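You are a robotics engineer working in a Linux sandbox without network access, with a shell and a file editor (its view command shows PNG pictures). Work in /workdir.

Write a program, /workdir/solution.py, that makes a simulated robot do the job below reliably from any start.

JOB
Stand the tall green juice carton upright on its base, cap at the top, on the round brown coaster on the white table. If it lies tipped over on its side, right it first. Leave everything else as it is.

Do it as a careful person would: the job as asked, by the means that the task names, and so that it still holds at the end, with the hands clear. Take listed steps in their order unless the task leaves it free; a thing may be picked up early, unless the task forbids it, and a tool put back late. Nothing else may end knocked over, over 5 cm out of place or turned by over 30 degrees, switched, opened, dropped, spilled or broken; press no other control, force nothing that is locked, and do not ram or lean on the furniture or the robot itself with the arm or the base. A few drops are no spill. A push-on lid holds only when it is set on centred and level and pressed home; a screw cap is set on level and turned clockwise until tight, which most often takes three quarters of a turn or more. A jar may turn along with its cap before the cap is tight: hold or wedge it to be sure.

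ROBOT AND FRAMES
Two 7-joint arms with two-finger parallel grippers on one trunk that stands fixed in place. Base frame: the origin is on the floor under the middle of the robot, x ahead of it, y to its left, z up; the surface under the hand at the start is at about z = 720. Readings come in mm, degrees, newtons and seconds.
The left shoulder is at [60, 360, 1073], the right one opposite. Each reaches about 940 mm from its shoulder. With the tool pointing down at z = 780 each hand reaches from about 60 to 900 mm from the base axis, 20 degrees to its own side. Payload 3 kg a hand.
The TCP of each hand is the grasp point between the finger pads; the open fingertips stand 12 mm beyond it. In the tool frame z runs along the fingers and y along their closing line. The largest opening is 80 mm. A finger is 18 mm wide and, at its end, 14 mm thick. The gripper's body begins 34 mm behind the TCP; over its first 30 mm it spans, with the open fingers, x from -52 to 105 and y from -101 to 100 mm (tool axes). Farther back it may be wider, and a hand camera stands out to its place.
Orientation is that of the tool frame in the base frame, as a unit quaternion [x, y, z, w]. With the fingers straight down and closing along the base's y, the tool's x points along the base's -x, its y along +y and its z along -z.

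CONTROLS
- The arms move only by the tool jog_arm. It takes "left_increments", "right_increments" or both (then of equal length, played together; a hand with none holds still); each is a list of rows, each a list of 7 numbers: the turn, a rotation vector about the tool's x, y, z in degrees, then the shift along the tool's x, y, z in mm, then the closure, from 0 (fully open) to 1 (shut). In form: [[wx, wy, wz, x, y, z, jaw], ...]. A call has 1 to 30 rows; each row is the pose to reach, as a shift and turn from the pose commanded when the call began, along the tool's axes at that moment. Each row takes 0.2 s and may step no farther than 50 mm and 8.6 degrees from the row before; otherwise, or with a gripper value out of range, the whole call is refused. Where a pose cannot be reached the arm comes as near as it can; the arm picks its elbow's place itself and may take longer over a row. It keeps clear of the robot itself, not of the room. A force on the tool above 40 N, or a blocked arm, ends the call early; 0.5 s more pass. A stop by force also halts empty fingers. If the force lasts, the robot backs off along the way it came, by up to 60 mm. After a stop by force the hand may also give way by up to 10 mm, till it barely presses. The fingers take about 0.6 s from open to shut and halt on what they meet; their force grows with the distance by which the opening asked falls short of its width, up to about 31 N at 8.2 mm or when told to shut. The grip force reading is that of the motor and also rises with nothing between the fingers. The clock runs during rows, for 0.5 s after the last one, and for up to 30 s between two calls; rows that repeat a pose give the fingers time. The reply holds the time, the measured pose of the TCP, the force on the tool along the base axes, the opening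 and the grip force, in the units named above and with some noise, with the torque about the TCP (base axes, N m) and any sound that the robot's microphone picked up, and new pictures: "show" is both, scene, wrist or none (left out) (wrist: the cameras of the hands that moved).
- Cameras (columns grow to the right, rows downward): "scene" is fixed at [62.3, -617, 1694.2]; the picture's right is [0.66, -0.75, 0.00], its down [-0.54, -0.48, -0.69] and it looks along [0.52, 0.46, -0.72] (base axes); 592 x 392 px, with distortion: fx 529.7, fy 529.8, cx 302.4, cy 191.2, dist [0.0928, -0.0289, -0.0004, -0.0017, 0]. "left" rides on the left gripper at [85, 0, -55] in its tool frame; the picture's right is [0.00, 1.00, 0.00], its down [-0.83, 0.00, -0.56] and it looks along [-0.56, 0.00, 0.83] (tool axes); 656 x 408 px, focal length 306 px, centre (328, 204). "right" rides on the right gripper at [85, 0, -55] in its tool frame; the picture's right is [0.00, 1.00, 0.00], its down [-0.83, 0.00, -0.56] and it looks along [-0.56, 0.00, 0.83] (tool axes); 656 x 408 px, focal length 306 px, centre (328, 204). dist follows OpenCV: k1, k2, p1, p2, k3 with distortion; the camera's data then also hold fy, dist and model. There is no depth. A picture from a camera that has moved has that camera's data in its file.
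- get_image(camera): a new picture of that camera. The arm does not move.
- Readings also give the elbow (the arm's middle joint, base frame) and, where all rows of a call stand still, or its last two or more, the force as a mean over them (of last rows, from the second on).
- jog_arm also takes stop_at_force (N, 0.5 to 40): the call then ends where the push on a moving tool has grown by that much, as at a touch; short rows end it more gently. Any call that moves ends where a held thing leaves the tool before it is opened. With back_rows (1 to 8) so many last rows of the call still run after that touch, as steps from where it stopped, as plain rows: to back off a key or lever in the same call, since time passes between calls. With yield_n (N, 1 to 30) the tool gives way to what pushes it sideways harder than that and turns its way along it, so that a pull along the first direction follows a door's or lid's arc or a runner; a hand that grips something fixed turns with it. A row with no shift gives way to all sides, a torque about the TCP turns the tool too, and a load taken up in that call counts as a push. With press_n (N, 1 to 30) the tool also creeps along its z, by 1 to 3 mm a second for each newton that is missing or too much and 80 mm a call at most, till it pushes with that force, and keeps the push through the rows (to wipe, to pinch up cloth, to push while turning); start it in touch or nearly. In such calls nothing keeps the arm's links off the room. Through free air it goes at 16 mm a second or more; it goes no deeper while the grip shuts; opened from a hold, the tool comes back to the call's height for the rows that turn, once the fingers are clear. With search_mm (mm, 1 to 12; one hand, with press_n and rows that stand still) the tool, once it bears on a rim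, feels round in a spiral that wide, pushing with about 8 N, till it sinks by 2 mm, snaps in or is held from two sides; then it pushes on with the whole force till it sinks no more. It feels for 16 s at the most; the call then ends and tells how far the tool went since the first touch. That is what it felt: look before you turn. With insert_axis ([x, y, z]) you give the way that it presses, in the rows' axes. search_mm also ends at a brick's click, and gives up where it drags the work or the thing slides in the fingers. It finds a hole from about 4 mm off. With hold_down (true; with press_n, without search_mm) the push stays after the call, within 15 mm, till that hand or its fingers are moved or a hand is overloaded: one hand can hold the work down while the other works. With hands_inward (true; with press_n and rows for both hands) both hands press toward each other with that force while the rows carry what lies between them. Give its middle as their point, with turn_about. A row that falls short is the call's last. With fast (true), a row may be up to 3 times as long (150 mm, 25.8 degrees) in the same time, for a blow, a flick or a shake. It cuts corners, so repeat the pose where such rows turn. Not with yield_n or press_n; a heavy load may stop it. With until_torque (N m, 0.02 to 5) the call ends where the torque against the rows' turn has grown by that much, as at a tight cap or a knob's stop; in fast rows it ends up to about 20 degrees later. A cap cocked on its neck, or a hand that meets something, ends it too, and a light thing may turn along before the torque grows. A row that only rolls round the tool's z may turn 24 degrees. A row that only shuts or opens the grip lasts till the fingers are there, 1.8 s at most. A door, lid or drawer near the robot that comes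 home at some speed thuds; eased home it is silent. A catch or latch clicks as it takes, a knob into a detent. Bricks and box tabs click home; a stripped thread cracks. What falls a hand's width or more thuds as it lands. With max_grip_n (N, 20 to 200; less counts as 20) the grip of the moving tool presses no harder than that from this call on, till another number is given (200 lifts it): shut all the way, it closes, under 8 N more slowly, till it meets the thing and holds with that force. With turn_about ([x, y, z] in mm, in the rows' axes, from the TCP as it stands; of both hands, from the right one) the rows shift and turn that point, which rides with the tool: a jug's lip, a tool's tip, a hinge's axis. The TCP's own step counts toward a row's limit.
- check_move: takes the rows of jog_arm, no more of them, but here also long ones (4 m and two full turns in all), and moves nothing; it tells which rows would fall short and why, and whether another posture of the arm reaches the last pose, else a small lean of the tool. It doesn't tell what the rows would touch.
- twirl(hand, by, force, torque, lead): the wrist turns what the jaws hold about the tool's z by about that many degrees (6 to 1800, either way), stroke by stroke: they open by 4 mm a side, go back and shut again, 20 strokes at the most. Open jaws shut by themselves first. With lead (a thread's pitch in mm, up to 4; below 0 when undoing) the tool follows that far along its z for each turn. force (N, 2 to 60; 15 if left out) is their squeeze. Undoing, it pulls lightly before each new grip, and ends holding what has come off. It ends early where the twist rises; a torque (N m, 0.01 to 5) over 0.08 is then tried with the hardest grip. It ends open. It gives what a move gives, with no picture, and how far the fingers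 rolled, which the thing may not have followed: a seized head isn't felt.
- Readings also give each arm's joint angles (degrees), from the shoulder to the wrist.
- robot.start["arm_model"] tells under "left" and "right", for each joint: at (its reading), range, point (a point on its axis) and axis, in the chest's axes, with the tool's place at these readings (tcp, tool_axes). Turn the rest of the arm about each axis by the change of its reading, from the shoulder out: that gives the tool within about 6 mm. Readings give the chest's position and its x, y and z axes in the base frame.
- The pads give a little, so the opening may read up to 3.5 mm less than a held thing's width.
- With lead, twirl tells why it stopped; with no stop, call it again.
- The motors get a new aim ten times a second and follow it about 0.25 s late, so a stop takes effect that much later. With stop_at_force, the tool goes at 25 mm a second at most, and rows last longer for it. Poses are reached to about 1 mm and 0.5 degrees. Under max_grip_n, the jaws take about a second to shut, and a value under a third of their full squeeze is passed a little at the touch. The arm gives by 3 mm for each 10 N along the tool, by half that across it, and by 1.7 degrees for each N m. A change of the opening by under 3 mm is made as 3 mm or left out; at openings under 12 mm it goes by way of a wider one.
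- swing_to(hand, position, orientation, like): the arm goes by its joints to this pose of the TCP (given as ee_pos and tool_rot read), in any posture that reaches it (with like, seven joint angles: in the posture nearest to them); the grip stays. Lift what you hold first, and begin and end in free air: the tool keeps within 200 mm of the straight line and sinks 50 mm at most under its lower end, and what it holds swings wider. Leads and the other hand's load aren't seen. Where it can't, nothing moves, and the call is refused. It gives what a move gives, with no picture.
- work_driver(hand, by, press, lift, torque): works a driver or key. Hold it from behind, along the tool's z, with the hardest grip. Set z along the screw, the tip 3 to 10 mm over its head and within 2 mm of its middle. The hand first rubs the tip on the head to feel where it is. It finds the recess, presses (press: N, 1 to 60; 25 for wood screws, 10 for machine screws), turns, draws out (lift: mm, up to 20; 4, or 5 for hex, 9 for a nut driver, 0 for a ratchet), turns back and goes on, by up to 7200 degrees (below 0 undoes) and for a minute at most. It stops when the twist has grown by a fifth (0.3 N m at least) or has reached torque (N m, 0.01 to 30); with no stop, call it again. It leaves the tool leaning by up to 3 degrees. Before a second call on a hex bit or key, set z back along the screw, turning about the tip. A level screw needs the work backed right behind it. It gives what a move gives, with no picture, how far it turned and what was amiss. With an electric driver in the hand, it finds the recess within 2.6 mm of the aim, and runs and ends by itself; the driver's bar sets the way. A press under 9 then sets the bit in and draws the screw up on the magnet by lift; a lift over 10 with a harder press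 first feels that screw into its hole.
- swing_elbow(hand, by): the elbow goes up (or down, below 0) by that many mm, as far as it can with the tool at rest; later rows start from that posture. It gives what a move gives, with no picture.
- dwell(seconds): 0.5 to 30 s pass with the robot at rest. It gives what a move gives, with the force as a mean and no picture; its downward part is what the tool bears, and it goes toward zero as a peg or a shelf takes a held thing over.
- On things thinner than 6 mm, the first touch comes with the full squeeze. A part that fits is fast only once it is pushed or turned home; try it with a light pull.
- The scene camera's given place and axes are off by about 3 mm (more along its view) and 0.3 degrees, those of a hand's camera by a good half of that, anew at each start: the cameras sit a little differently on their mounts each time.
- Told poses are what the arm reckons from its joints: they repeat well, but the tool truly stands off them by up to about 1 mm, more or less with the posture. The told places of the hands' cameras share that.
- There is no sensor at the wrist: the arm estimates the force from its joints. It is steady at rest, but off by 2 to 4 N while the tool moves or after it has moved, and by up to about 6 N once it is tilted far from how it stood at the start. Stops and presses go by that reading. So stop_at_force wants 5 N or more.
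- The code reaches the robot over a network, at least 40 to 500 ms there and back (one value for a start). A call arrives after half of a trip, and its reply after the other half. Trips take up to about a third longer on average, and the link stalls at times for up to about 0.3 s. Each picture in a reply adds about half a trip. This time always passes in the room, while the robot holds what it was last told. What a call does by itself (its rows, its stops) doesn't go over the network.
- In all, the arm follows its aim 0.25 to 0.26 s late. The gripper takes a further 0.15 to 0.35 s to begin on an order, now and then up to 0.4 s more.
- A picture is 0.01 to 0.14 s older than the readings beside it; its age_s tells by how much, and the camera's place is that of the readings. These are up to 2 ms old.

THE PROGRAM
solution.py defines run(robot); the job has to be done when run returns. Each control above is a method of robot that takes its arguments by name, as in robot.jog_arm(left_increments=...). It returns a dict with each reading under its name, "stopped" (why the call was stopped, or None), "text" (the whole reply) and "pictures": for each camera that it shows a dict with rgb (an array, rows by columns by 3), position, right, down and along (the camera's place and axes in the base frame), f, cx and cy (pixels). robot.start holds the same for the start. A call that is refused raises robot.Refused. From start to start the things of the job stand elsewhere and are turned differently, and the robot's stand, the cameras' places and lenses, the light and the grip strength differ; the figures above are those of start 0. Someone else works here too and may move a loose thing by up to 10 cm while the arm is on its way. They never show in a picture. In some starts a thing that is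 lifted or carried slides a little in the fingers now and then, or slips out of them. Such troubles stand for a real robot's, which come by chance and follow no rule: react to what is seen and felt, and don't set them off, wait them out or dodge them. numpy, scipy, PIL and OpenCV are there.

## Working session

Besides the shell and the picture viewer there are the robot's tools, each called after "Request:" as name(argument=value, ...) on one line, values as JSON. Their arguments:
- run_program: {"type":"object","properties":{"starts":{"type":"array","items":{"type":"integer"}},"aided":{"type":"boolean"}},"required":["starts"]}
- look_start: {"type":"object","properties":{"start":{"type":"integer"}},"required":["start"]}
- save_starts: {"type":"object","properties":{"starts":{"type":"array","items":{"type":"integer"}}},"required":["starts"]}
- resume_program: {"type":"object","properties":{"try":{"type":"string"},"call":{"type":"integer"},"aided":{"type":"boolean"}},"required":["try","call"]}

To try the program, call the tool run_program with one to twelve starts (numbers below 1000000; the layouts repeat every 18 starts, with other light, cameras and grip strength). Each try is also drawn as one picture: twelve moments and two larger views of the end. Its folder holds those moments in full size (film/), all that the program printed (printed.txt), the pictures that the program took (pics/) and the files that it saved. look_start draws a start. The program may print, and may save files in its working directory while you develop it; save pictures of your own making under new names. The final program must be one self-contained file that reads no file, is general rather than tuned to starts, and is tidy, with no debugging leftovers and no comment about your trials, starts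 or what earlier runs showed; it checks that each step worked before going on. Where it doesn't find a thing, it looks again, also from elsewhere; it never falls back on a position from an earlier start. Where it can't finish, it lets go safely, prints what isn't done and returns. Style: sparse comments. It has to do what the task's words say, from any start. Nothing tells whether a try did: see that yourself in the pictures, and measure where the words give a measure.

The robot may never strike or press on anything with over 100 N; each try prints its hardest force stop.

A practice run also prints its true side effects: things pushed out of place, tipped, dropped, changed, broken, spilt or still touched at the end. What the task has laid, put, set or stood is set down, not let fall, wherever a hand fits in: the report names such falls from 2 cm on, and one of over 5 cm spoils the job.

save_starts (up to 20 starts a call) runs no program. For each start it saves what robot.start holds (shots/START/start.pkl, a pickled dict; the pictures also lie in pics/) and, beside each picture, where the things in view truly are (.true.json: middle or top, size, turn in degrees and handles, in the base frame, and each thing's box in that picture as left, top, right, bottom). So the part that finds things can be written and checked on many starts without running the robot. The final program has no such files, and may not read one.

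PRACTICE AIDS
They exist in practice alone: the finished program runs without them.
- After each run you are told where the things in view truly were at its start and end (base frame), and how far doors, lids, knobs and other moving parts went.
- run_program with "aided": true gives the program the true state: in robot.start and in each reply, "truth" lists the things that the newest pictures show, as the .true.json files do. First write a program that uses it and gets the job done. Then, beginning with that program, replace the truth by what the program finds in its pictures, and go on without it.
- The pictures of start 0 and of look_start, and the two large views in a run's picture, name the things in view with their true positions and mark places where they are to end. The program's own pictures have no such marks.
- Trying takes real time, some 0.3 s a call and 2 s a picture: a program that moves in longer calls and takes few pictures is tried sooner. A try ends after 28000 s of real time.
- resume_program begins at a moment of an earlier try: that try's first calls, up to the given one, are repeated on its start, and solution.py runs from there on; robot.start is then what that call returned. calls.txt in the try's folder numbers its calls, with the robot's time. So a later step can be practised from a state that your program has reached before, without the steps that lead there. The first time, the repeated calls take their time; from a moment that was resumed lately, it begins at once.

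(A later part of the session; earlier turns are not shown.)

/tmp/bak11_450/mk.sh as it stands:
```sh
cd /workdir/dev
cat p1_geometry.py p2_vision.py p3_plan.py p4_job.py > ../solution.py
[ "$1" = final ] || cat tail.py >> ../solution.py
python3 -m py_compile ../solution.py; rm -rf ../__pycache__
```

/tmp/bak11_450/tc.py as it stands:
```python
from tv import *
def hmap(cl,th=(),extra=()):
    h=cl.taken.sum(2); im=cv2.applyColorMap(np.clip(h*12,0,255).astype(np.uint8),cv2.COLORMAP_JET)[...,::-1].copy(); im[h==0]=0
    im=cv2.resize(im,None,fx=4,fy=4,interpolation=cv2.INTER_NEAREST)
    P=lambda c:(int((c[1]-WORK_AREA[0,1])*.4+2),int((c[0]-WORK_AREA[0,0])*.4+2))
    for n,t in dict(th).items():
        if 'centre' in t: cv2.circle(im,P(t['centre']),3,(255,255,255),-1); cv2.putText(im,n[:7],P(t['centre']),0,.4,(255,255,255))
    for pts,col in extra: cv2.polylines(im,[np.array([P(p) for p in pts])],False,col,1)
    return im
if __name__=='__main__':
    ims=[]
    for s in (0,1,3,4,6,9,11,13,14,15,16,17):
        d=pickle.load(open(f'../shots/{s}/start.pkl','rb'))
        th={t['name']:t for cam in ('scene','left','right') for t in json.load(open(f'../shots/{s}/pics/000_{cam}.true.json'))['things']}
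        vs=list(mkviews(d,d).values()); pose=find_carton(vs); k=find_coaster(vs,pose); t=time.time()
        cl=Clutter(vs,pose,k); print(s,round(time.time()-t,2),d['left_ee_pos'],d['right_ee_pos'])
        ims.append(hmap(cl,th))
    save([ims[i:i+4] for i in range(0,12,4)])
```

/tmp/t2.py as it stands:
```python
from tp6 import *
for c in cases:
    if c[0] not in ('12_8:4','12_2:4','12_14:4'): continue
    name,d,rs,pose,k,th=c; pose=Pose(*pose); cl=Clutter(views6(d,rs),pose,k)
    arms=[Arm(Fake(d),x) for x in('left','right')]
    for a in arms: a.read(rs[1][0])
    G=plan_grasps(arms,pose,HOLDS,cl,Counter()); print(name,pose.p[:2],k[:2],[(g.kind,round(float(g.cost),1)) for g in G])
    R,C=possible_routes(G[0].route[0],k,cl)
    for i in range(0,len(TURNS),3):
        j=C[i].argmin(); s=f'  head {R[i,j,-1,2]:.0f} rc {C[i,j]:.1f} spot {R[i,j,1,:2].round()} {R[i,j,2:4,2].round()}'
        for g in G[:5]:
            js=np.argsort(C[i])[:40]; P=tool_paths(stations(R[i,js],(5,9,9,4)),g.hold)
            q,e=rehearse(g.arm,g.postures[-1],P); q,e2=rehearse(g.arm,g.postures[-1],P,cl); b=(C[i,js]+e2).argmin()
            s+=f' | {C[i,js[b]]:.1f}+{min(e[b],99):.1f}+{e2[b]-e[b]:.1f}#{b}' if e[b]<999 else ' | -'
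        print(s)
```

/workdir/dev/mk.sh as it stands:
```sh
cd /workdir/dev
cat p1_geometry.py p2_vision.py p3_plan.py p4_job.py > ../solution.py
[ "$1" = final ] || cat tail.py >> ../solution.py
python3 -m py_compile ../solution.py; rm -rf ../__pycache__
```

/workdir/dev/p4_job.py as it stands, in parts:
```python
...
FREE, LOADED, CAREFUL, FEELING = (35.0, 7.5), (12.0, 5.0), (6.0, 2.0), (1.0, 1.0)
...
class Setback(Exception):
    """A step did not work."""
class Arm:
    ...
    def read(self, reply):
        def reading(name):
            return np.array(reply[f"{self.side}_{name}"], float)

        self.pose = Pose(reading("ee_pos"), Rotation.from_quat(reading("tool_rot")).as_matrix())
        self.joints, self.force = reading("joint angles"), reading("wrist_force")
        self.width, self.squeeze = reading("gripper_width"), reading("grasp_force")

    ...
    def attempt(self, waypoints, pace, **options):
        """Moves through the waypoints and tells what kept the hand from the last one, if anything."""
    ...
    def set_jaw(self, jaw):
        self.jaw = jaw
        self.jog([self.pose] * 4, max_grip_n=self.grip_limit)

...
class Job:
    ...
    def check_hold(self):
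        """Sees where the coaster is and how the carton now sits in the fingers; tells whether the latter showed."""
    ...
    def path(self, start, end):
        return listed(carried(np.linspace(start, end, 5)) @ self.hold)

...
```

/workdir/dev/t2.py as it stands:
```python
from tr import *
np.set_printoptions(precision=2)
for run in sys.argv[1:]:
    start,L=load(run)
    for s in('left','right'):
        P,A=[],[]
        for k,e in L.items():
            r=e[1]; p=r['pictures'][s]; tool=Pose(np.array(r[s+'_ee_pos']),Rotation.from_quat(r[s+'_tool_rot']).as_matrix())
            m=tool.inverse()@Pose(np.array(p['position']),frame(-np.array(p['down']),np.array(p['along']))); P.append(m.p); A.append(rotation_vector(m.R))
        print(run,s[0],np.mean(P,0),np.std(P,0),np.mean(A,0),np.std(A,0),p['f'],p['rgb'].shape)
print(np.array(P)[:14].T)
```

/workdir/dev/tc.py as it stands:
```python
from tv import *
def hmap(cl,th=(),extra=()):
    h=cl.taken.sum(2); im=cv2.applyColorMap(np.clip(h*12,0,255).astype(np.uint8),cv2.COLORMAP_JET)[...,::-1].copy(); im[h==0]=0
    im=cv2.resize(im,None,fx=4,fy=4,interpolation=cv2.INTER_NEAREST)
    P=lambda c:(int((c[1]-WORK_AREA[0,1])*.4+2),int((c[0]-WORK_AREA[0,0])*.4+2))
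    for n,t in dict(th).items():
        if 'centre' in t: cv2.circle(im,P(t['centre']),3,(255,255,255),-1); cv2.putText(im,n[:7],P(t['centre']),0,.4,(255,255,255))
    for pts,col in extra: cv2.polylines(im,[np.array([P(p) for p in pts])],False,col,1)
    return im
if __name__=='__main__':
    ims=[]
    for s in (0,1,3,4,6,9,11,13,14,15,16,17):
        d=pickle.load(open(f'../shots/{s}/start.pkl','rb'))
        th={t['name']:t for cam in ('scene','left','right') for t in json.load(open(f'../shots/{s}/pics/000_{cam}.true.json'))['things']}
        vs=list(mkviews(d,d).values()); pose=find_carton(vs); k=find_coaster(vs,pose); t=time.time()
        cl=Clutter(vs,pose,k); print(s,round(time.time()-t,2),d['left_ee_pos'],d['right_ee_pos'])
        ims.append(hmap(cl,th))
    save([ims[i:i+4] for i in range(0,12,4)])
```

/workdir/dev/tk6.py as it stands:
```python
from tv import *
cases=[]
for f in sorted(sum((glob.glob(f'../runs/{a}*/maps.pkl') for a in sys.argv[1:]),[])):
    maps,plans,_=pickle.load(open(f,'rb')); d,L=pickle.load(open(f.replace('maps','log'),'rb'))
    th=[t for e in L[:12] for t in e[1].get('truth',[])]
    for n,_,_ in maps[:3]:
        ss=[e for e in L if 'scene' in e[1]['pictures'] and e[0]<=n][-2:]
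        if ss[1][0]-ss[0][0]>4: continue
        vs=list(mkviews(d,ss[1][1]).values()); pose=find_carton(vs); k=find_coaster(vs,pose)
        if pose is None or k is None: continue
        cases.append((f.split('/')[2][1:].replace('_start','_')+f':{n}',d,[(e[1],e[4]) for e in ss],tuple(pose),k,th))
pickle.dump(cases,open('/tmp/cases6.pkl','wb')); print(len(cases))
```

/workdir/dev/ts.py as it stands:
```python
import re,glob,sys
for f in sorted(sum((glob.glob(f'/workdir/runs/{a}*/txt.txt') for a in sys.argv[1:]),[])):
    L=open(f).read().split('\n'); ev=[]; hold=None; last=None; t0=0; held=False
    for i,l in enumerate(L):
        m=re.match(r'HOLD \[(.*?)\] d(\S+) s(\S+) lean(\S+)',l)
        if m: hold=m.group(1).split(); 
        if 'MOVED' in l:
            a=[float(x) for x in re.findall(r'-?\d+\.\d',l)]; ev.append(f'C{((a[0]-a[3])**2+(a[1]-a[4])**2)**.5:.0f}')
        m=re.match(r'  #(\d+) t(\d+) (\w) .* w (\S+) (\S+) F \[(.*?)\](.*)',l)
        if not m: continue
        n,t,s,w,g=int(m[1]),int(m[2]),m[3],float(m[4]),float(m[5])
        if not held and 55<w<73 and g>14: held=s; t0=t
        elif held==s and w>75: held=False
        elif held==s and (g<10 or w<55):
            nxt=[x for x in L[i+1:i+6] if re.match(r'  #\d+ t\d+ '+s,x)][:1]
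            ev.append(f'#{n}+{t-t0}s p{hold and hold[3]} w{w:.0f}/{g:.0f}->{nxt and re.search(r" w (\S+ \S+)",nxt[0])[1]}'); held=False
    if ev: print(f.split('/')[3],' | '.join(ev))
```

Request:
run_program(starts=[14,32,30,12,1,16,9,3,6,13], aided=true)

```text
start 14: the program ran to its end; ended at 195 s after 86 calls; force stops 0; side effects: none; picture: runs/015_start14/film.png
truly, at the start (base frame, mm): juice carton middle [760.0, -125.0, 754.0], turned 98.0 degrees; coaster middle [671.0, -180.0, 723.0], turned 93.0 degrees; tumbler middle [760.0, 65.0, 766.0], turned -90.0 degrees; near loop of the green cup middle [892.0, 131.0, 793.0], turned to 0.0 degrees (shut 0.0, open 160.0); lid middle [760.0, -239.0, 754.0], turned 98.0 degrees; short bendy straw middle [770.0, -334.0, 723.0], turned 6.0 degrees; short bendy straw middle [770.0, -312.0, 723.0], turned 3.0 degrees; short bendy straw middle [770.0, -290.0, 723.0], turned 0.0 degrees
truly, at the end (base frame, mm): juice carton middle [674.0, -178.0, 842.0], turned -15.0 degrees; coaster middle [671.0, -180.0, 723.0], turned 93.0 degrees; lid middle [674.0, -178.0, 957.0], turned -15.0 degrees; short bendy straw middle [770.0, -290.0, 723.0], turned 0.0 degrees; tumbler middle [760.0, 65.0, 766.0], turned -90.0 degrees; short bendy straw middle [770.0, -312.0, 723.0], turned 3.0 degrees; short bendy straw middle [770.0, -334.0, 723.0], turned 6.0 degrees; near loop of the green cup middle [892.0, 131.0, 793.0], turned to 0.0 degrees (shut 0.0, open 160.0); far loop of the green cup middle [960.0, 65.0, 793.0], turned to 0.0 degrees (shut 0.0, open 160.0); green straw cup middle [934.0, 99.0, 772.0], turned -90.0 degrees
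truly, parts that move: near loop of the green cup turns from 0 (shut) to 160 (open) degrees: 0 at the start, 0 to 0 on the way, 0 at the end; far loop of the green cup turns from 0 (shut) to 160 (open) degrees: 0 at the start, 0 to 0 on the way, 0 at the end
Setback: the carton is not in the fingers
Setback: the carton is not in the fingers
The carton stands on the coaster.

start 32: the program ran to its end; ended at 165 s after 69 calls; force stops 0; side effects: none; picture: runs/015_start32/film.png
truly, at the start (base frame, mm): juice carton middle [760.0, -125.0, 754.0], turned 98.0 degrees; coaster middle [671.0, -180.0, 723.0], turned 93.0 degrees; lid middle [760.0, -240.0, 754.0], turned 98.0 degrees; short bendy straw middle [770.0, -334.0, 723.0], turned 6.0 degrees; short bendy straw middle [770.0, -312.0, 723.0], turned 3.0 degrees; short bendy straw middle [770.0, -290.0, 723.0], turned 0.0 degrees
truly, at the end (base frame, mm): juice carton middle [670.0, -182.0, 842.0], turned -30.0 degrees; coaster middle [670.0, -180.0, 723.0], turned 93.0 degrees; lid middle [670.0, -182.0, 957.0], turned -29.0 degrees; tumbler middle [760.0, 65.0, 766.0], turned -90.0 degrees; short bendy straw middle [770.0, -290.0, 723.0], turned 0.0 degrees; short bendy straw middle [770.0, -312.0, 723.0], turned 3.0 degrees; near loop of the green cup middle [892.0, 131.0, 793.0], turned to 0.0 degrees (shut 0.0, open 160.0); short bendy straw middle [770.0, -334.0, 723.0], turned 6.0 degrees; far loop of the green cup middle [960.0, 65.0, 793.0], turned to 0.0 degrees (shut 0.0, open 160.0); green straw cup middle [934.0, 99.0, 772.0], turned -90.0 degrees
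truly, parts that move: near loop of the green cup turns from 0 (shut) to 160 (open) degrees: 0 at the start, 0 to 0 on the way, 0 at the end; far loop of the green cup turns from 0 (shut) to 160 (open) degrees: 0 at the start, 0 to 0 on the way, 0 at the end
Setback: the carton has slid in the fingers
The carton stands on the coaster.

start 30: the program ran to its end; ended at 85 s after 39 calls; force stops 0; side effects: none; picture: runs/015_start30/film.png
truly, at the start (base frame, mm): juice carton middle [760.0, -125.0, 754.0], turned 98.0 degrees; coaster middle [664.0, -114.0, 723.0], turned -143.0 degrees; tumbler middle [760.0, 65.0, 766.0], turned -90.0 degrees; near loop of the green cup middle [892.0, 131.0, 793.0], turned to 0.0 degrees (shut 0.0, open 160.0); lid middle [760.0, -240.0, 754.0], turned 98.0 degrees; straw bag middle [904.0, 282.0, 731.0]; green straw cup middle [934.0, 99.0, 772.0], turned -90.0 degrees; short bendy straw middle [770.0, -290.0, 723.0], turned 0.0 degrees; short bendy straw middle [770.0, -312.0, 723.0], turned 3.0 degrees; short bendy straw middle [770.0, -334.0, 723.0], turned 6.0 degrees
truly, at the end (base frame, mm): juice carton middle [666.0, -111.0, 842.0], turned -30.0 degrees; coaster middle [664.0, -114.0, 723.0], turned -143.0 degrees; lid middle [666.0, -111.0, 957.0], turned -30.0 degrees; tumbler middle [760.0, 65.0, 766.0], turned -90.0 degrees; near loop of the green cup middle [892.0, 131.0, 793.0], turned to 0.0 degrees (shut 0.0, open 160.0); short bendy straw middle [770.0, -290.0, 723.0], turned 0.0 degrees; short bendy straw middle [770.0, -312.0, 723.0], turned 3.0 degrees; short bendy straw middle [770.0, -334.0, 723.0], turned 6.0 degrees; far loop of the green cup middle [960.0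, 65.0, 793.0], turned to 0.0 degrees (shut 0.0, open 160.0); green straw cup middle [934.0, 99.0, 772.0], turned -90.0 degrees
truly, parts that move: near loop of the green cup turns from 0 (shut) to 160 (open) degrees: 0 at the start, 0 to 0 on the way, 0 at the end; far loop of the green cup turns from 0 (shut) to 160 (open) degrees: 0 at the start, 0 to 0 on the way, 0 at the end
The carton stands on the coaster.

start 12: the program ran to its end; ended at 71 s after 35 calls; force stops 0; side effects: none; picture: runs/015_start12/film.png
truly, at the start (base frame, mm): juice carton middle [760.0, -125.0, 754.0], turned 98.0 degrees; coaster middle [664.0, -114.0, 723.0], turned -143.0 degrees; tumbler middle [760.0, 65.0, 766.0], turned -90.0 degrees; near loop of the green cup middle [892.0, 131.0, 793.0], turned to 0.0 degrees (shut 0.0, open 160.0); lid middle [760.0, -240.0, 754.0], turned 98.0 degrees; short bendy straw middle [770.0, -312.0, 723.0], turned 3.0 degrees; short bendy straw middle [770.0, -290.0, 723.0], turned 0.0 degrees; short bendy straw middle [770.0, -334.0, 723.0], turned 6.0 degrees; green straw cup middle [934.0, 99.0, 772.0], turned -90.0 degrees; straw bag middle [904.0, 282.0, 731.0]; far loop of the green cup middle [960.0, 65.0, 793.0], turned to 0.0 degrees (shut 0.0, open 160.0)
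truly, at the end (base frame, mm): juice carton middle [665.0, -116.0, 842.0], turned -15.0 degrees; coaster middle [664.0, -114.0, 723.0], turned -143.0 degrees; lid middle [665.0, -116.0, 957.0], turned -15.0 degrees; tumbler middle [760.0, 65.0, 766.0], turned -90.0 degrees; near loop of the green cup middle [892.0, 131.0, 793.0], turned to 0.0 degrees (shut 0.0, open 160.0); short bendy straw middle [770.0, -290.0, 723.0], turned 0.0 degrees; short bendy straw middle [770.0, -312.0, 723.0], turned 3.0 degrees; short bendy straw middle [770.0, -334.0, 723.0], turned 6.0 degrees; green straw cup middle [934.0, 99.0, 772.0], turned -90.0 degrees; far loop of the green cup middle [960.0, 65.0, 793.0], turned to 0.0 degrees (shut 0.0, open 160.0)
truly, parts that move: near loop of the green cup turns from 0 (shut) to 160 (open) degrees: 0 at the start, 0 to 0 on the way, 0 at the end; far loop of the green cup turns from 0 (shut) to 160 (open) degrees: 0 at the start, 0 to 0 on the way, 0 at the end
The carton stands on the coaster.

start 1: the program ran to its end; ended at 80 s after 38 calls; force stops 0; side effects: none; picture: runs/015_start1/film.png
truly, at the start (base frame, mm): juice carton middle [810.0, -125.0, 754.0], turned 98.0 degrees; coaster middle [721.0, -198.0, 723.0], turned -109.0 degrees; lid middle [810.0, -240.0, 754.0], turned 98.0 degrees; short bendy straw middle [820.0, -334.0, 723.0], turned 6.0 degrees; short bendy straw middle [820.0, -312.0, 723.0], turned 3.0 degrees; short bendy straw middle [820.0, -290.0, 723.0], turned 0.0 degrees; tumbler middle [810.0, 65.0, 766.0], turned -90.0 degrees
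truly, at the end (base frame, mm): juice carton middle [722.0, -198.0, 842.0], turned 0.0 degrees; coaster middle [721.0, -198.0, 723.0], turned -109.0 degrees; lid middle [722.0, -198.0, 957.0], turned 0.0 degrees; short bendy straw middle [820.0, -290.0, 723.0], turned 0.0 degrees; short bendy straw middle [820.0, -312.0, 723.0], turned 3.0 degrees; short bendy straw middle [820.0, -334.0, 723.0], turned 6.0 degrees; near loop of the green cup middle [942.0, 130.0, 793.0], turned to 0.0 degrees (shut 0.0, open 160.0); tumbler middle [810.0, 65.0, 766.0], turned -90.0 degrees; far loop of the green cup middle [1010.0, 65.0, 793.0], turned to 0.0 degrees (shut 0.0, open 160.0); green straw cup middle [984.0, 99.0, 772.0], turned -90.0 degrees
truly, parts that move: near loop of the green cup turns from 0 (shut) to 160 (open) degrees: 0 at the start, 0 to 0 on the way, 0 at the end; far loop of the green cup turns from 0 (shut) to 160 (open) degrees: 0 at the start, 0 to 0 on the way, 0 at the end
The carton stands on the coaster.

start 16: the program ran to its end; ended at 101 s after 46 calls; force stops 0; side effects: none; picture: runs/015_start16/film.png
truly, at the start (base frame, mm): juice carton middle [710.0, -75.0, 754.0], turned 98.0 degrees; coaster middle [491.0, -121.0, 723.0], turned -46.0 degrees; tumbler middle [710.0, 115.0, 766.0], turned -90.0 degrees; lid middle [710.0, -190.0, 754.0], turned 98.0 degrees; short bendy straw middle [720.0, -284.0, 723.0], turned 6.0 degrees; short bendy straw middle [720.0, -262.0, 723.0], turned 3.0 degrees; short bendy straw middle [720.0, -240.0, 723.0], turned 0.0 degrees; near loop of the green cup middle [842.0, 181.0, 793.0], turned to 0.0 degrees (shut 0.0, open 160.0); green straw cup middle [884.0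, 149.0, 772.0], turned -90.0 degrees; far loop of the green cup middle [910.0, 115.0, 793.0], turned to 0.0 degrees (shut 0.0, open 160.0)
truly, at the end (base frame, mm): juice carton middle [491.0, -115.0, 842.0], turned 0.0 degrees; coaster middle [491.0, -121.0, 723.0], turned -46.0 degrees; lid middle [491.0, -115.0, 957.0], turned 0.0 degrees; tumbler middle [710.0, 115.0, 766.0], turned -90.0 degrees; short bendy straw middle [720.0, -240.0, 723.0], turned 0.0 degrees; near loop of the green cup middle [842.0, 181.0, 793.0], turned to 0.0 degrees (shut 0.0, open 160.0)
truly, parts that move: near loop of the green cup turns from 0 (shut) to 160 (open) degrees: 0 at the start, 0 to 0 on the way, 0 at the end; far loop of the green cup turns from 0 (shut) to 160 (open) degrees: 0 at the start, 0 to 0 on the way, 0 at the end
The carton stands on the coaster.

start 9: the program ran to its end; ended at 77 s after 38 calls; force stops 0; side effects: none; picture: runs/015_start9/film.png
truly, at the start (base frame, mm): juice carton middle [768.0, -184.0, 760.0], turned -161.0 degrees; coaster middle [723.0, -209.0, 724.0], turned -60.0 degrees; tumbler middle [760.0, 15.0, 766.0], turned -90.0 degrees; lid middle [768.0, -299.0, 763.0], turned -161.0 degrees; short bendy straw middle [770.0, -384.0, 723.0], turned 6.0 degrees; short bendy straw middle [770.0, -362.0, 723.0], turned 3.0 degrees; short bendy straw middle [770.0, -340.0, 723.0], turned 0.0 degrees
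truly, at the end (base frame, mm): juice carton middle [723.0, -206.0, 842.0], turned -15.0 degrees; coaster middle [723.0, -209.0, 723.0], turned -60.0 degrees; lid middle [723.0, -206.0, 957.0], turned -15.0 degrees; tumbler middle [760.0, 15.0, 766.0], turned -90.0 degrees; short bendy straw middle [770.0, -340.0, 723.0], turned 0.0 degrees; short bendy straw middle [770.0, -362.0, 723.0], turned 3.0 degrees; short bendy straw middle [770.0, -384.0, 723.0], turned 6.0 degrees; near loop of the green cup middle [892.0, 81.0, 793.0], turned to 0.0 degrees (shut 0.0, open 160.0); far loop of the green cup middle [960.0, 15.0, 793.0], turned to 0.0 degrees (shut 0.0, open 160.0); green straw cup middle [934.0, 49.0, 772.0], turned -90.0 degrees; straw bag middle [904.0, 232.0, 731.0]
truly, parts that move: near loop of the green cup turns from 0 (shut) to 160 (open) degrees: 0 at the start, 0 to 0 on the way, 0 at the end; far loop of the green cup turns from 0 (shut) to 160 (open) degrees: 0 at the start, 0 to 0 on the way, 0 at the end
The carton stands on the coaster.

start 3: the program ran to its end; ended at 89 s after 42 calls; force stops 0; side effects: none; picture: runs/015_start3/film.png
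truly, at the start (base frame, mm): juice carton middle [760.0, -125.0, 754.0], turned 98.0 degrees; coaster middle [641.0, -192.0, 723.0], turned 79.0 degrees; lid middle [760.0, -240.0, 754.0], turned 98.0 degrees; short bendy straw middle [770.0, -334.0, 723.0], turned 6.0 degrees; short bendy straw middle [770.0, -312.0, 723.0], turned 3.0 degrees; short bendy straw middle [770.0, -290.0, 723.0], turned 0.0 degrees
truly, at the end (base frame, mm): juice carton middle [642.0, -190.0, 842.0], turned -30.0 degrees; coaster middle [641.0, -192.0, 723.0], turned 79.0 degrees; lid middle [642.0, -190.0, 957.0], turned -30.0 degrees; tumbler middle [760.0, 65.0, 766.0], turned -90.0 degrees; short bendy straw middle [770.0, -290.0, 723.0], turned 0.0 degrees; short bendy straw middle [770.0, -312.0, 723.0], turned 3.0 degrees; near loop of the green cup middle [892.0, 131.0, 793.0], turned to 0.0 degrees (shut 0.0, open 160.0); short bendy straw middle [770.0, -334.0, 723.0], turned 6.0 degrees; far loop of the green cup middle [960.0, 65.0, 793.0], turned to 0.0 degrees (shut 0.0, open 160.0); green straw cup middle [934.0, 99.0, 772.0], turned -90.0 degrees
truly, parts that move: near loop of the green cup turns from 0 (shut) to 160 (open) degrees: 0 at the start, 0 to 0 on the way, 0 at the end; far loop of the green cup turns from 0 (shut) to 160 (open) degrees: 0 at the start, 0 to 0 on the way, 0 at the end
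The carton stands on the coaster.

start 6: the program ran to its end; ended at 92 s after 46 calls; force stops 0; side effects: none; picture: runs/015_start6/film.png
truly, at the start (base frame, mm): juice carton middle [760.0, -75.0, 754.0], turned 98.0 degrees; coaster middle [522.0, -102.0, 723.0], turned -102.0 degrees; tumbler middle [760.0, 115.0, 766.0], turned -90.0 degrees; near loop of the green cup middle [892.0, 181.0, 793.0], turned to 0.0 degrees (shut 0.0, open 160.0); lid middle [760.0, -189.0, 754.0], turned 98.0 degrees; short bendy straw middle [770.0, -284.0, 723.0], turned 6.0 degrees; short bendy straw middle [770.0, -262.0, 723.0], turned 3.0 degrees; short bendy straw middle [770.0, -240.0, 723.0], turned 0.0 degrees; green straw cup middle [934.0, 149.0, 772.0], turned -90.0 degrees; far loop of the green cup middle [960.0, 115.0, 793.0], turned to 0.0 degrees (shut 0.0, open 160.0); teaspoon middle [796.0, -420.0, 727.0], turned -10.0 degrees; straw bag middle [904.0, 332.0, 731.0]
truly, at the end (base frame, mm): juice carton middle [522.0, -101.0, 842.0], turned -1.0 degrees; coaster middle [522.0, -102.0, 723.0], turned -102.0 degrees; lid middle [522.0, -101.0, 957.0], turned -1.0 degrees; tumbler middle [760.0, 115.0, 766.0], turned -90.0 degrees
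truly, parts that move: near loop of the green cup turns from 0 (shut) to 160 (open) degrees: 0 at the start, 0 to 0 on the way, 0 at the end; far loop of the green cup turns from 0 (shut) to 160 (open) degrees: 0 at the start, 0 to 0 on the way, 0 at the end
The carton stands on the coaster.

start 13: the program ran to its end; ended at 98 s after 42 calls; force stops 0; side effects: none; picture: runs/015_start13/film.png
truly, at the start (base frame, mm): juice carton middle [810.0, -75.0, 754.0], turned 98.0 degrees; coaster middle [622.0, -19.0, 723.0], turned 79.0 degrees; tumbler middle [810.0, 115.0, 766.0], turned -90.0 degrees; lid middle [810.0, -190.0, 754.0], turned 98.0 degrees; near loop of the green cup middle [942.0, 180.0, 793.0], turned to 0.0 degrees (shut 0.0, open 160.0)
truly, at the end (base frame, mm): juice carton middle [622.0, -19.0, 842.0], turned 90.0 degrees; coaster middle [622.0, -19.0, 723.0], turned 79.0 degrees; lid middle [622.0, -19.0, 957.0], turned 90.0 degrees; short bendy straw middle [820.0, -240.0, 723.0], turned 0.0 degrees; short bendy straw middle [820.0, -262.0, 723.0], turned 3.0 degrees; short bendy straw middle [820.0, -284.0, 723.0], turned 6.0 degrees; tumbler middle [810.0, 115.0, 766.0], turned -90.0 degrees; near loop of the green cup middle [942.0, 180.0, 793.0], turned to 0.0 degrees (shut 0.0, open 160.0)
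truly, parts that move: near loop of the green cup turns from 0 (shut) to 160 (open) degrees: 0 at the start, 0 to 0 on the way, 0 at the end; far loop of the green cup turns from 0 (shut) to 160 (open) degrees: 0 at the start, 0 to 0 on the way, 0 at the end
The carton stands on the coaster.
```

```bash
cd /workdir; cat > dev/tsum.py <<'E'
import re,glob,sys
for f in sorted(sum((glob.glob(f'/workdir/runs/{a}*/txt.txt') for a in sys.argv[1:]),[])):
    T=open(f).read(); F=[max(abs(float(x)) for x in m.split(',')[:2]) for m in re.findall(r' F \[(.*?)\]',T)]; Z=[float(m.split(',')[2]) for m in re.findall(r' F \[(.*?)\]',T)]
    P=[re.sub(r'\s+',' ',f'{m[0][0]} l{m[1]} c{m[2]} ${m[3]} {m[4]}').replace('.0','').replace('. ',' ') for m in re.findall(r'PLAN (\w+) \S+ \S+ lean(\S+) cam (\S+) cost (\S+) .* head \[(.*)\]',T)]
    print(f.split('/')[3][4:],'|'.join(P),f'Fxy{max(F):.0f} Fz{max(Z):.0f}','none',T.count('PLAN none'),'short',T.count('fall short'),'unseen',len(re.findall(r'HOLD.*False',T)),'/',T.count('HOLD'),'moved',T.count('MOVED'))
E
python3 dev/tsum.py 015; python3 dev/ts.py 015
```

```text
start1 r l0 c1 $9.7 -90 -90 -90 -0 -0. Fxy6 Fz2 none 0 short 0 unseen 0 / 10 moved 0
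start12 r l0 c1 $8.6 -90 -90 -90 -15 -15. Fxy5 Fz2 none 0 short 0 unseen 1 / 9 moved 0
start13 r l10 c-1 $12.2 -90 -90 18 90 90. Fxy3 Fz3 none 0 short 0 unseen 0 / 13 moved 0
start14 r l0 c1 $7.8 -90 -90 -90 -15 -15.|r l20 c-1 $15 -82 -82 -82 -52 -52.|r l0 c1 $25.4 -75 -75 -75 -15 -15. Fxy4 Fz2 none 0 short 0 unseen 0 / 16 moved 0
start16 r l0 c1 $12.2 -91 -91 -37 -1 -1. Fxy3 Fz4 none 0 short 0 unseen 0 / 14 moved 0
start3 r l0 c1 $8.9 -90 -90 -30 -30 -30. Fxy4 Fz3 none 0 short 0 unseen 0 / 12 moved 0
start30 r l0 c1 $7.6 -90 -90 -54 -30 -30. Fxy2 Fz1 none 0 short 0 unseen 0 / 12 moved 0
start32 r l0 c1 $6.9 -90 -90 -54 -30 -30.|r l0 c1 $12.3 -90 -90 -54 -30 -30. Fxy4 Fz2 none 0 short 0 unseen 0 / 14 moved 0
start6 r l0 c1 $11.7 -91 -91 -91 -1 -1. Fxy6 Fz1 none 0 short 0 unseen 0 / 14 moved 0
start9 r l0 c1 $10.2 -90 -90 -90 -15 -15. Fxy4 Fz1 none 0 short 0 unseen 0 / 10 moved 0
015_start14 #18+9s p0. w66/0->5.9 0.1 | #40+7s p0. w66/0->8.5 0.1
```

View /workdir/runs/015_start14/film.png

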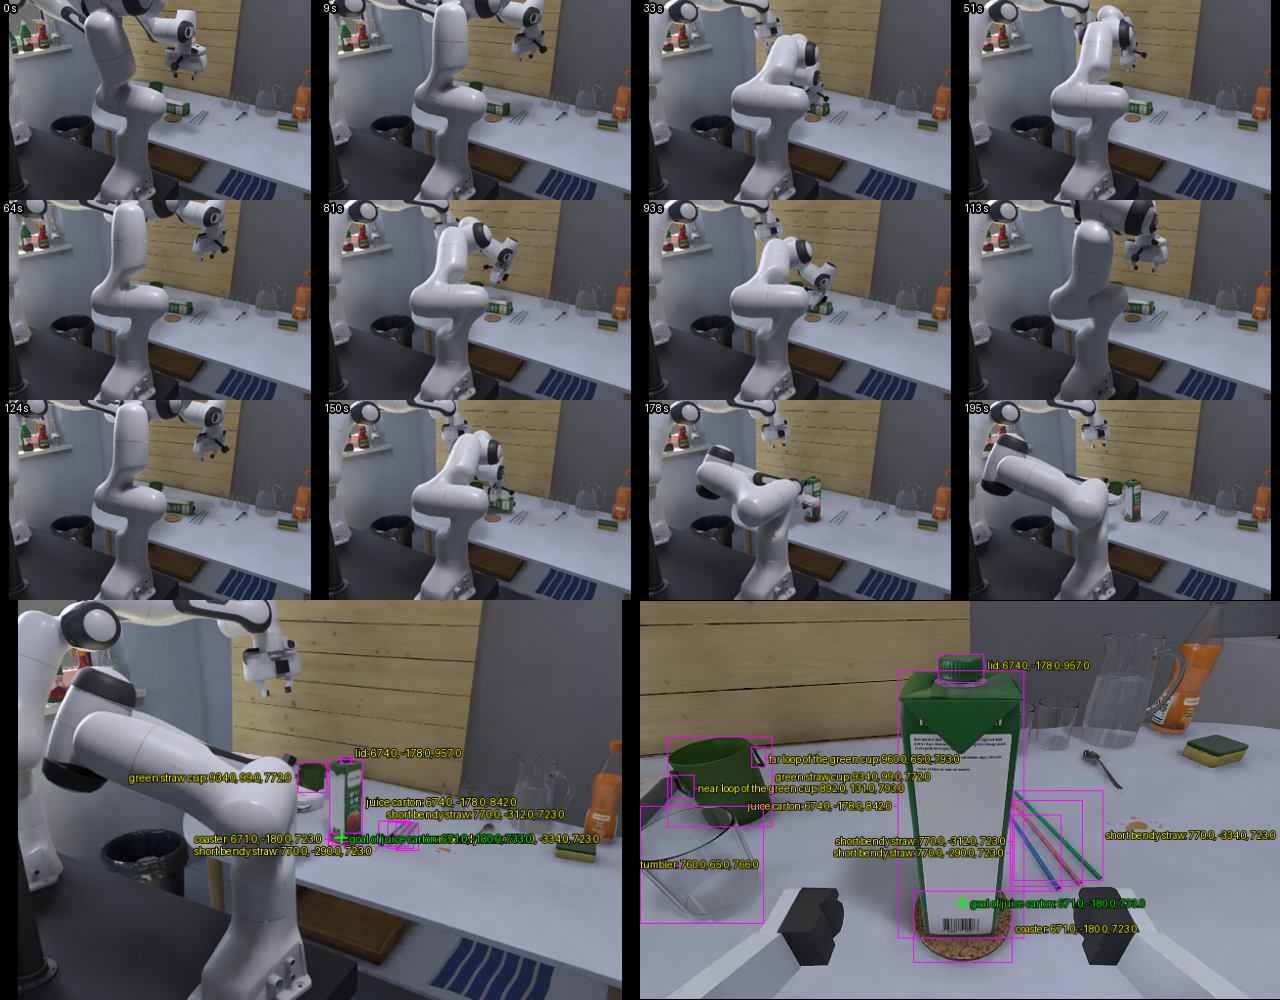

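```bash
cd /workdir/dev; python3 tmap.py 015_start14 015_start32 015_start13 015_start16 015_start6 015_start9 015_start3 014
```

```text
14_14:4 miss 0 gap 131; 14_14:21 miss 0 gap 131; 15_13:4 miss 10 gap 34; 15_14:4 miss 10 gap 29; 15_14:28 miss 10 gap 36; 15_14:51 miss 0 gap 45; 15_16:4 miss 10 gap 29; 15_3:4 miss 14 gap 30; 15_30:4 miss 10 gap 33; 15_32:4 miss 0 gap 35; 15_32:32 miss 0 gap 48; 15_32:4 miss 0 gap 35; 15_32:32 miss 0 gap 48; 15_6:4 miss 10 gap 27; 15_9:4 miss 0 gap 43; 
```

View /tmp/a.png

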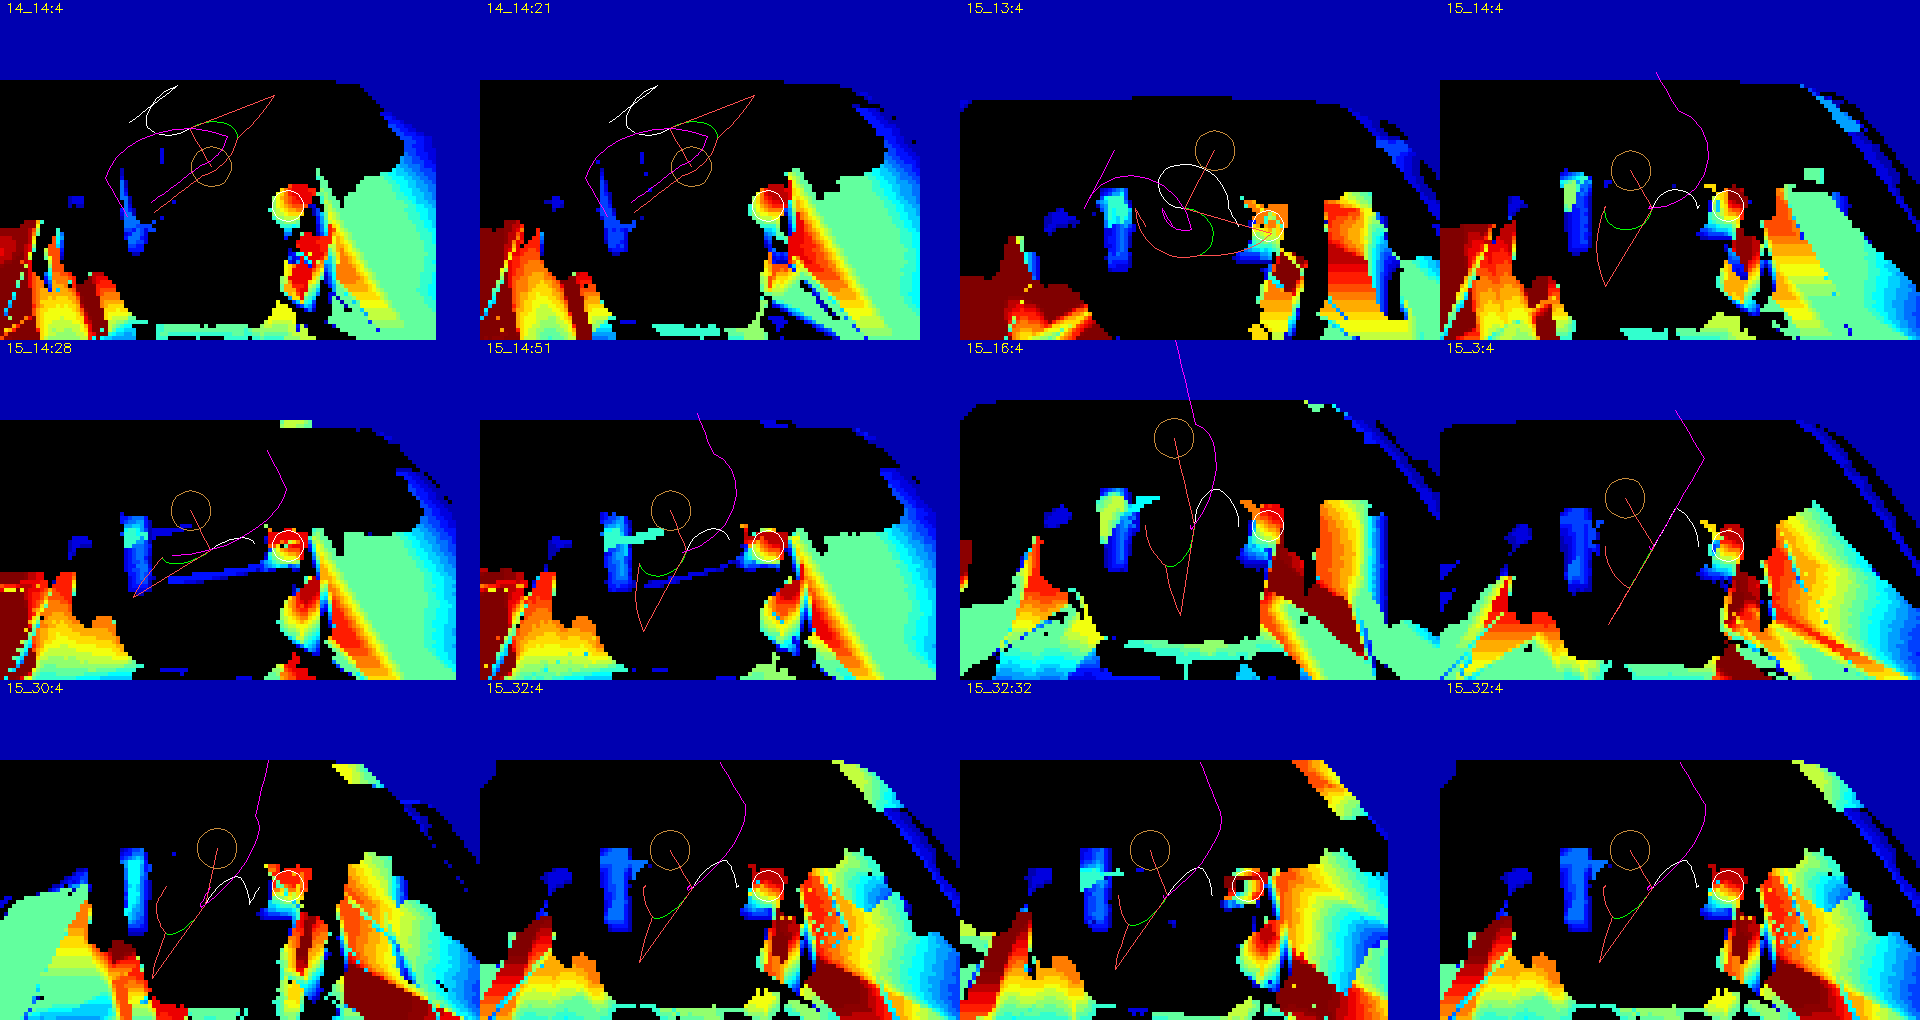

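```bash
cd /workdir/dev; python3 tk6.py 012 015; cp p2_vision.py /tmp/p2.bak; grep -n "solid" p2_vision.py
python3 te6.py
for v in "np.where(grid[..., 2] < TABLE + 15, 1, 2)" "np.where((grid[..., 2] < TABLE + 100) \& (gap_to(carton, grid) > 45), 1, 3)" "np.where(gap_to(carton, grid) > 45, 1 + (grid[..., 2] > TABLE + 95), 2)"; do cp /tmp/p2.bak p2_vision.py; sed -i "s/solid = votes >= .*/solid = votes >= $v/" p2_vision.py; echo $v; python3 te6.py; done; cp /tmp/p2.bak p2_vision.py
sed -i "s/if c\[0\] not in .*: continue/if c[0] not in ('15_13:4','15_16:4'): continue/; s/range(0,len(TURNS),3)/range(20,34,2)/" /tmp/t2.py; python3 - < /tmp/t2.py
```

```text
24
326:        solid = votes >= np.where(grid[..., 2] < TABLE + 100, 1, 2)
327:        solid[..., :7] |= (votes[..., 7:9] >= 2).all(axis=2, keepdims=True)  # the foot of a glass hardly shows
328:        self.taken = np.logical_and.accumulate(solid, axis=2)
12_1:4=10/100/9/50 12_12:4=14/12/7/70 12_14:4=10/13/9/100 12_14:48=0/23/17/80 12_14:81=0/63/55/110 12_17:4=14/7/6/110 12_2:4=0/13/6/70 12_5:4=10/16/8/110 12_5:29=0/19/7/100 12_8:4=10/10/9/100 12_9:4=0/16/11/96 15_1:4=10/77/8/50 15_12:4=10/10/7/70 15_13:4=10/71/12/90 15_14:4=10/13/9/110 15_14:28=10/56/24/90 15_14:51=0/62/46/100 15_16:4=10/32/26/120 15_3:4=10/19/11/50 15_30:4=10/9/7/80 15_32:4=10/14/12/50 15_32:32=0/32/26/90 15_6:4=10/25/14/100 15_9:4=0/13/10/96
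miss [10.  10.  14.1] false [30.2 14.8 87.2] [100  55 120]
np.where(grid[..., 2] < TABLE + 15, 1, 2)
12_1:4=10/100/7/50 12_12:4=14/12/4/70 12_14:4=10/13/6/100 12_14:48=0/23/17/80 12_14:81=0/63/55/110 12_17:4=14/7/6/110 12_2:4=0/13/5/70 12_5:4=10/16/8/110 12_5:29=0/19/7/100 12_8:4=10/10/9/100 12_9:4=0/16/10/96 15_1:4=10/77/6/50 15_12:4=10/10/4/70 15_13:4=10/71/11/90 15_14:4=10/13/6/110 15_14:28=10/56/23/90 15_14:51=0/62/45/100 15_16:4=10/32/25/120 15_3:4=10/19/9/50 15_30:4=10/9/7/80 15_32:4=10/14/10/50 15_32:32=0/32/24/90 15_6:4=10/25/13/100 15_9:4=0/13/8/96
miss [10.  10.  14.1] false [30.2 13.5 87.2] [100  55 120]
np.where((grid[..., 2] < TABLE + 100) \& (gap_to(carton, grid) > 45), 1, 3)
12_1:4=10/95/5/50 12_12:4=14/5/3/70 12_14:4=10/7/4/100 12_14:48=0/23/17/80 12_14:81=0/63/55/110 12_17:4=14/3/3/110 12_2:4=10/3/1/70 12_5:4=14/14/7/110 12_5:29=14/15/7/100 12_8:4=10/5/5/100 12_9:4=0/10/7/96 15_1:4=10/71/4/50 15_12:4=10/4/3/70 15_13:4=10/67/9/90 15_14:4=14/7/4/110 15_14:28=10/37/19/90 15_14:51=0/47/42/90 15_16:4=10/28/22/110 15_3:4=10/10/5/50 15_30:4=14/4/3/80 15_32:4=10/8/8/50 15_32:32=0/27/24/90 15_6:4=10/20/10/100 15_9:4=0/7/4/96
miss [10.  14.1 14.1] false [24.2 11.3 86.3] [ 95  55 110]
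np.where(gap_to(carton, grid) > 45, 1 + (grid[..., 2] > TABLE + 95), 2)
12_1:4=10/97/7/50 12_12:4=14/10/4/70 12_14:4=10/9/6/100 12_14:48=0/23/17/80 12_14:81=0/63/55/110 12_17:4=14/7/6/110 12_2:4=0/6/4/70 12_5:4=10/15/8/110 12_5:29=0/16/7/100 12_8:4=10/9/9/100 12_9:4=0/15/10/96 15_1:4=10/73/6/50 15_12:4=10/9/4/70 15_13:4=10/70/11/90 15_14:4=10/9/6/110 15_14:28=10/44/23/90 15_14:51=0/53/45/100 15_16:4=10/31/25/120 15_3:4=10/16/9/50 15_30:4=10/8/7/80 15_32:4=10/10/10/50 15_32:32=0/30/24/90 15_6:4=10/23/13/100 15_9:4=0/12/8/96
miss [10.  10.  14.1] false [27.4 13.5 87.2] [ 97  55 120]
15_13:4 [810.8 -68.8] [624. -18.] [((1, 0, 0), 0.1), ((1, 0, 3), 1.0), ((1, 0, 1), 2.2), ((1, 0, 2), 2.4)]
  head -60 rc 4.6 spot [811. -69.] [-90. -60.] | 9.1+8.1+8.4#8 | 9.1+6.9+5.5#8 | 16.1+8.7+0.1#24 | 16.1+0.9+0.7#24
  head -30 rc 4.8 spot [811. -69.] [-90. -30.] | 10.0+1.8+0.8#9 | 8.7+2.8+0.5#8 | 16.6+11.3+1.1#26 | 8.7+0.9+1.4#8
  head -0 rc 5.0 spot [811. -69.] [-90.  -0.] | 10.8+4.2+12.7#13 | 5.0+3.1+0.4#0 | - | 7.4+0.9+1.2#4
  head 30 rc 6.1 spot [811. -69.] [-90.  30.] | - | - | - | 9.9+0.9+1.2#8
  head 60 rc 7.1 spot [811. -69.] [-45.  -0.] | - | 21.1+11.5+0.1#37 | - | -
  head 90 rc 6.6 spot [811. -69.] [-36.  18.] | 12.5+0.7+0.0#9 | 12.7+11.3+0.1#10 | 18.7+0.9+0.8#23 | -
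  head 120 rc 6.3 spot [811. -69.] [-27.  36.] | 22.9+0.3+0.0#33 | 22.9+0.0+0.0#33 | 22.9+5.4+8.7#33 | -
15_16:4 [710.9 -69.6] [ 490. -120.] [((1, 0, 0), 0.0), ((0, 0, 1), 0.6), ((1, 0, 1), 0.9), ((1, 0, 2), 1.0), ((1, 0, 3), 1.1), ((0, 0, 0), 8.9)]
  head -60 rc 8.0 spot [711. -70.] [-72. -60.] | - | - | - | 8.0+0.0+14.0#0 | -
  head -30 rc 6.9 spot [711. -70.] [-90. -30.] | - | - | - | 12.8+0.0+1.4#7 | 29.4+8.2+0.0#28
  head -0 rc 5.2 spot [711. -70.] [-90.  -0.] | - | - | - | 5.2+0.0+4.7#0 | -
  head 30 rc 7.2 spot [711. -70.] [-90.  30.] | - | 19.0+8.5+1.6#10 | - | 14.1+0.2+1.3#6 | -
  head 60 rc 7.4 spot [711. -70.] [-45.  -0.] | - | - | - | 13.4+5.4+1.3#5 | -
  head 90 rc 9.6 spot [711. -70.] [-90.  90.] | 26.6+1.0+12.7#14 | - | 26.6+11.0+13.5#14 | - | 18.6+0.6+12.8#7
  head 120 rc 8.2 spot [711. -70.] [-27.  36.] | 27.8+0.6+13.6#14 | - | 38.2+0.9+14.3#33 | - | 13.5+7.6+12.9#2
```

```bash
cd /workdir/dev; cat >> tail.py <<'E'

_DROP = True
_cs2, _dropped = Job.check_slide, []
def _check_slide2(j, first, seen):
    _cs2(j, first, seen)
    if _DROP and not _dropped:
        _dropped.append(1)
        goal = j.state.copy(); goal[0] = j.coaster[0] + 75; goal[1] += np.clip(j.coaster[1] - goal[1], -15, 15) * 0
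        j.arm.attempt(j.path(j.state, goal), LOADED); j.state = goal; j.check_hold(); j.arm.set_jaw(0.0)
        raise Setback('dropped for practice')
Job.check_slide = _check_slide2
E
sh mk.sh
```

```text
(no output)
```

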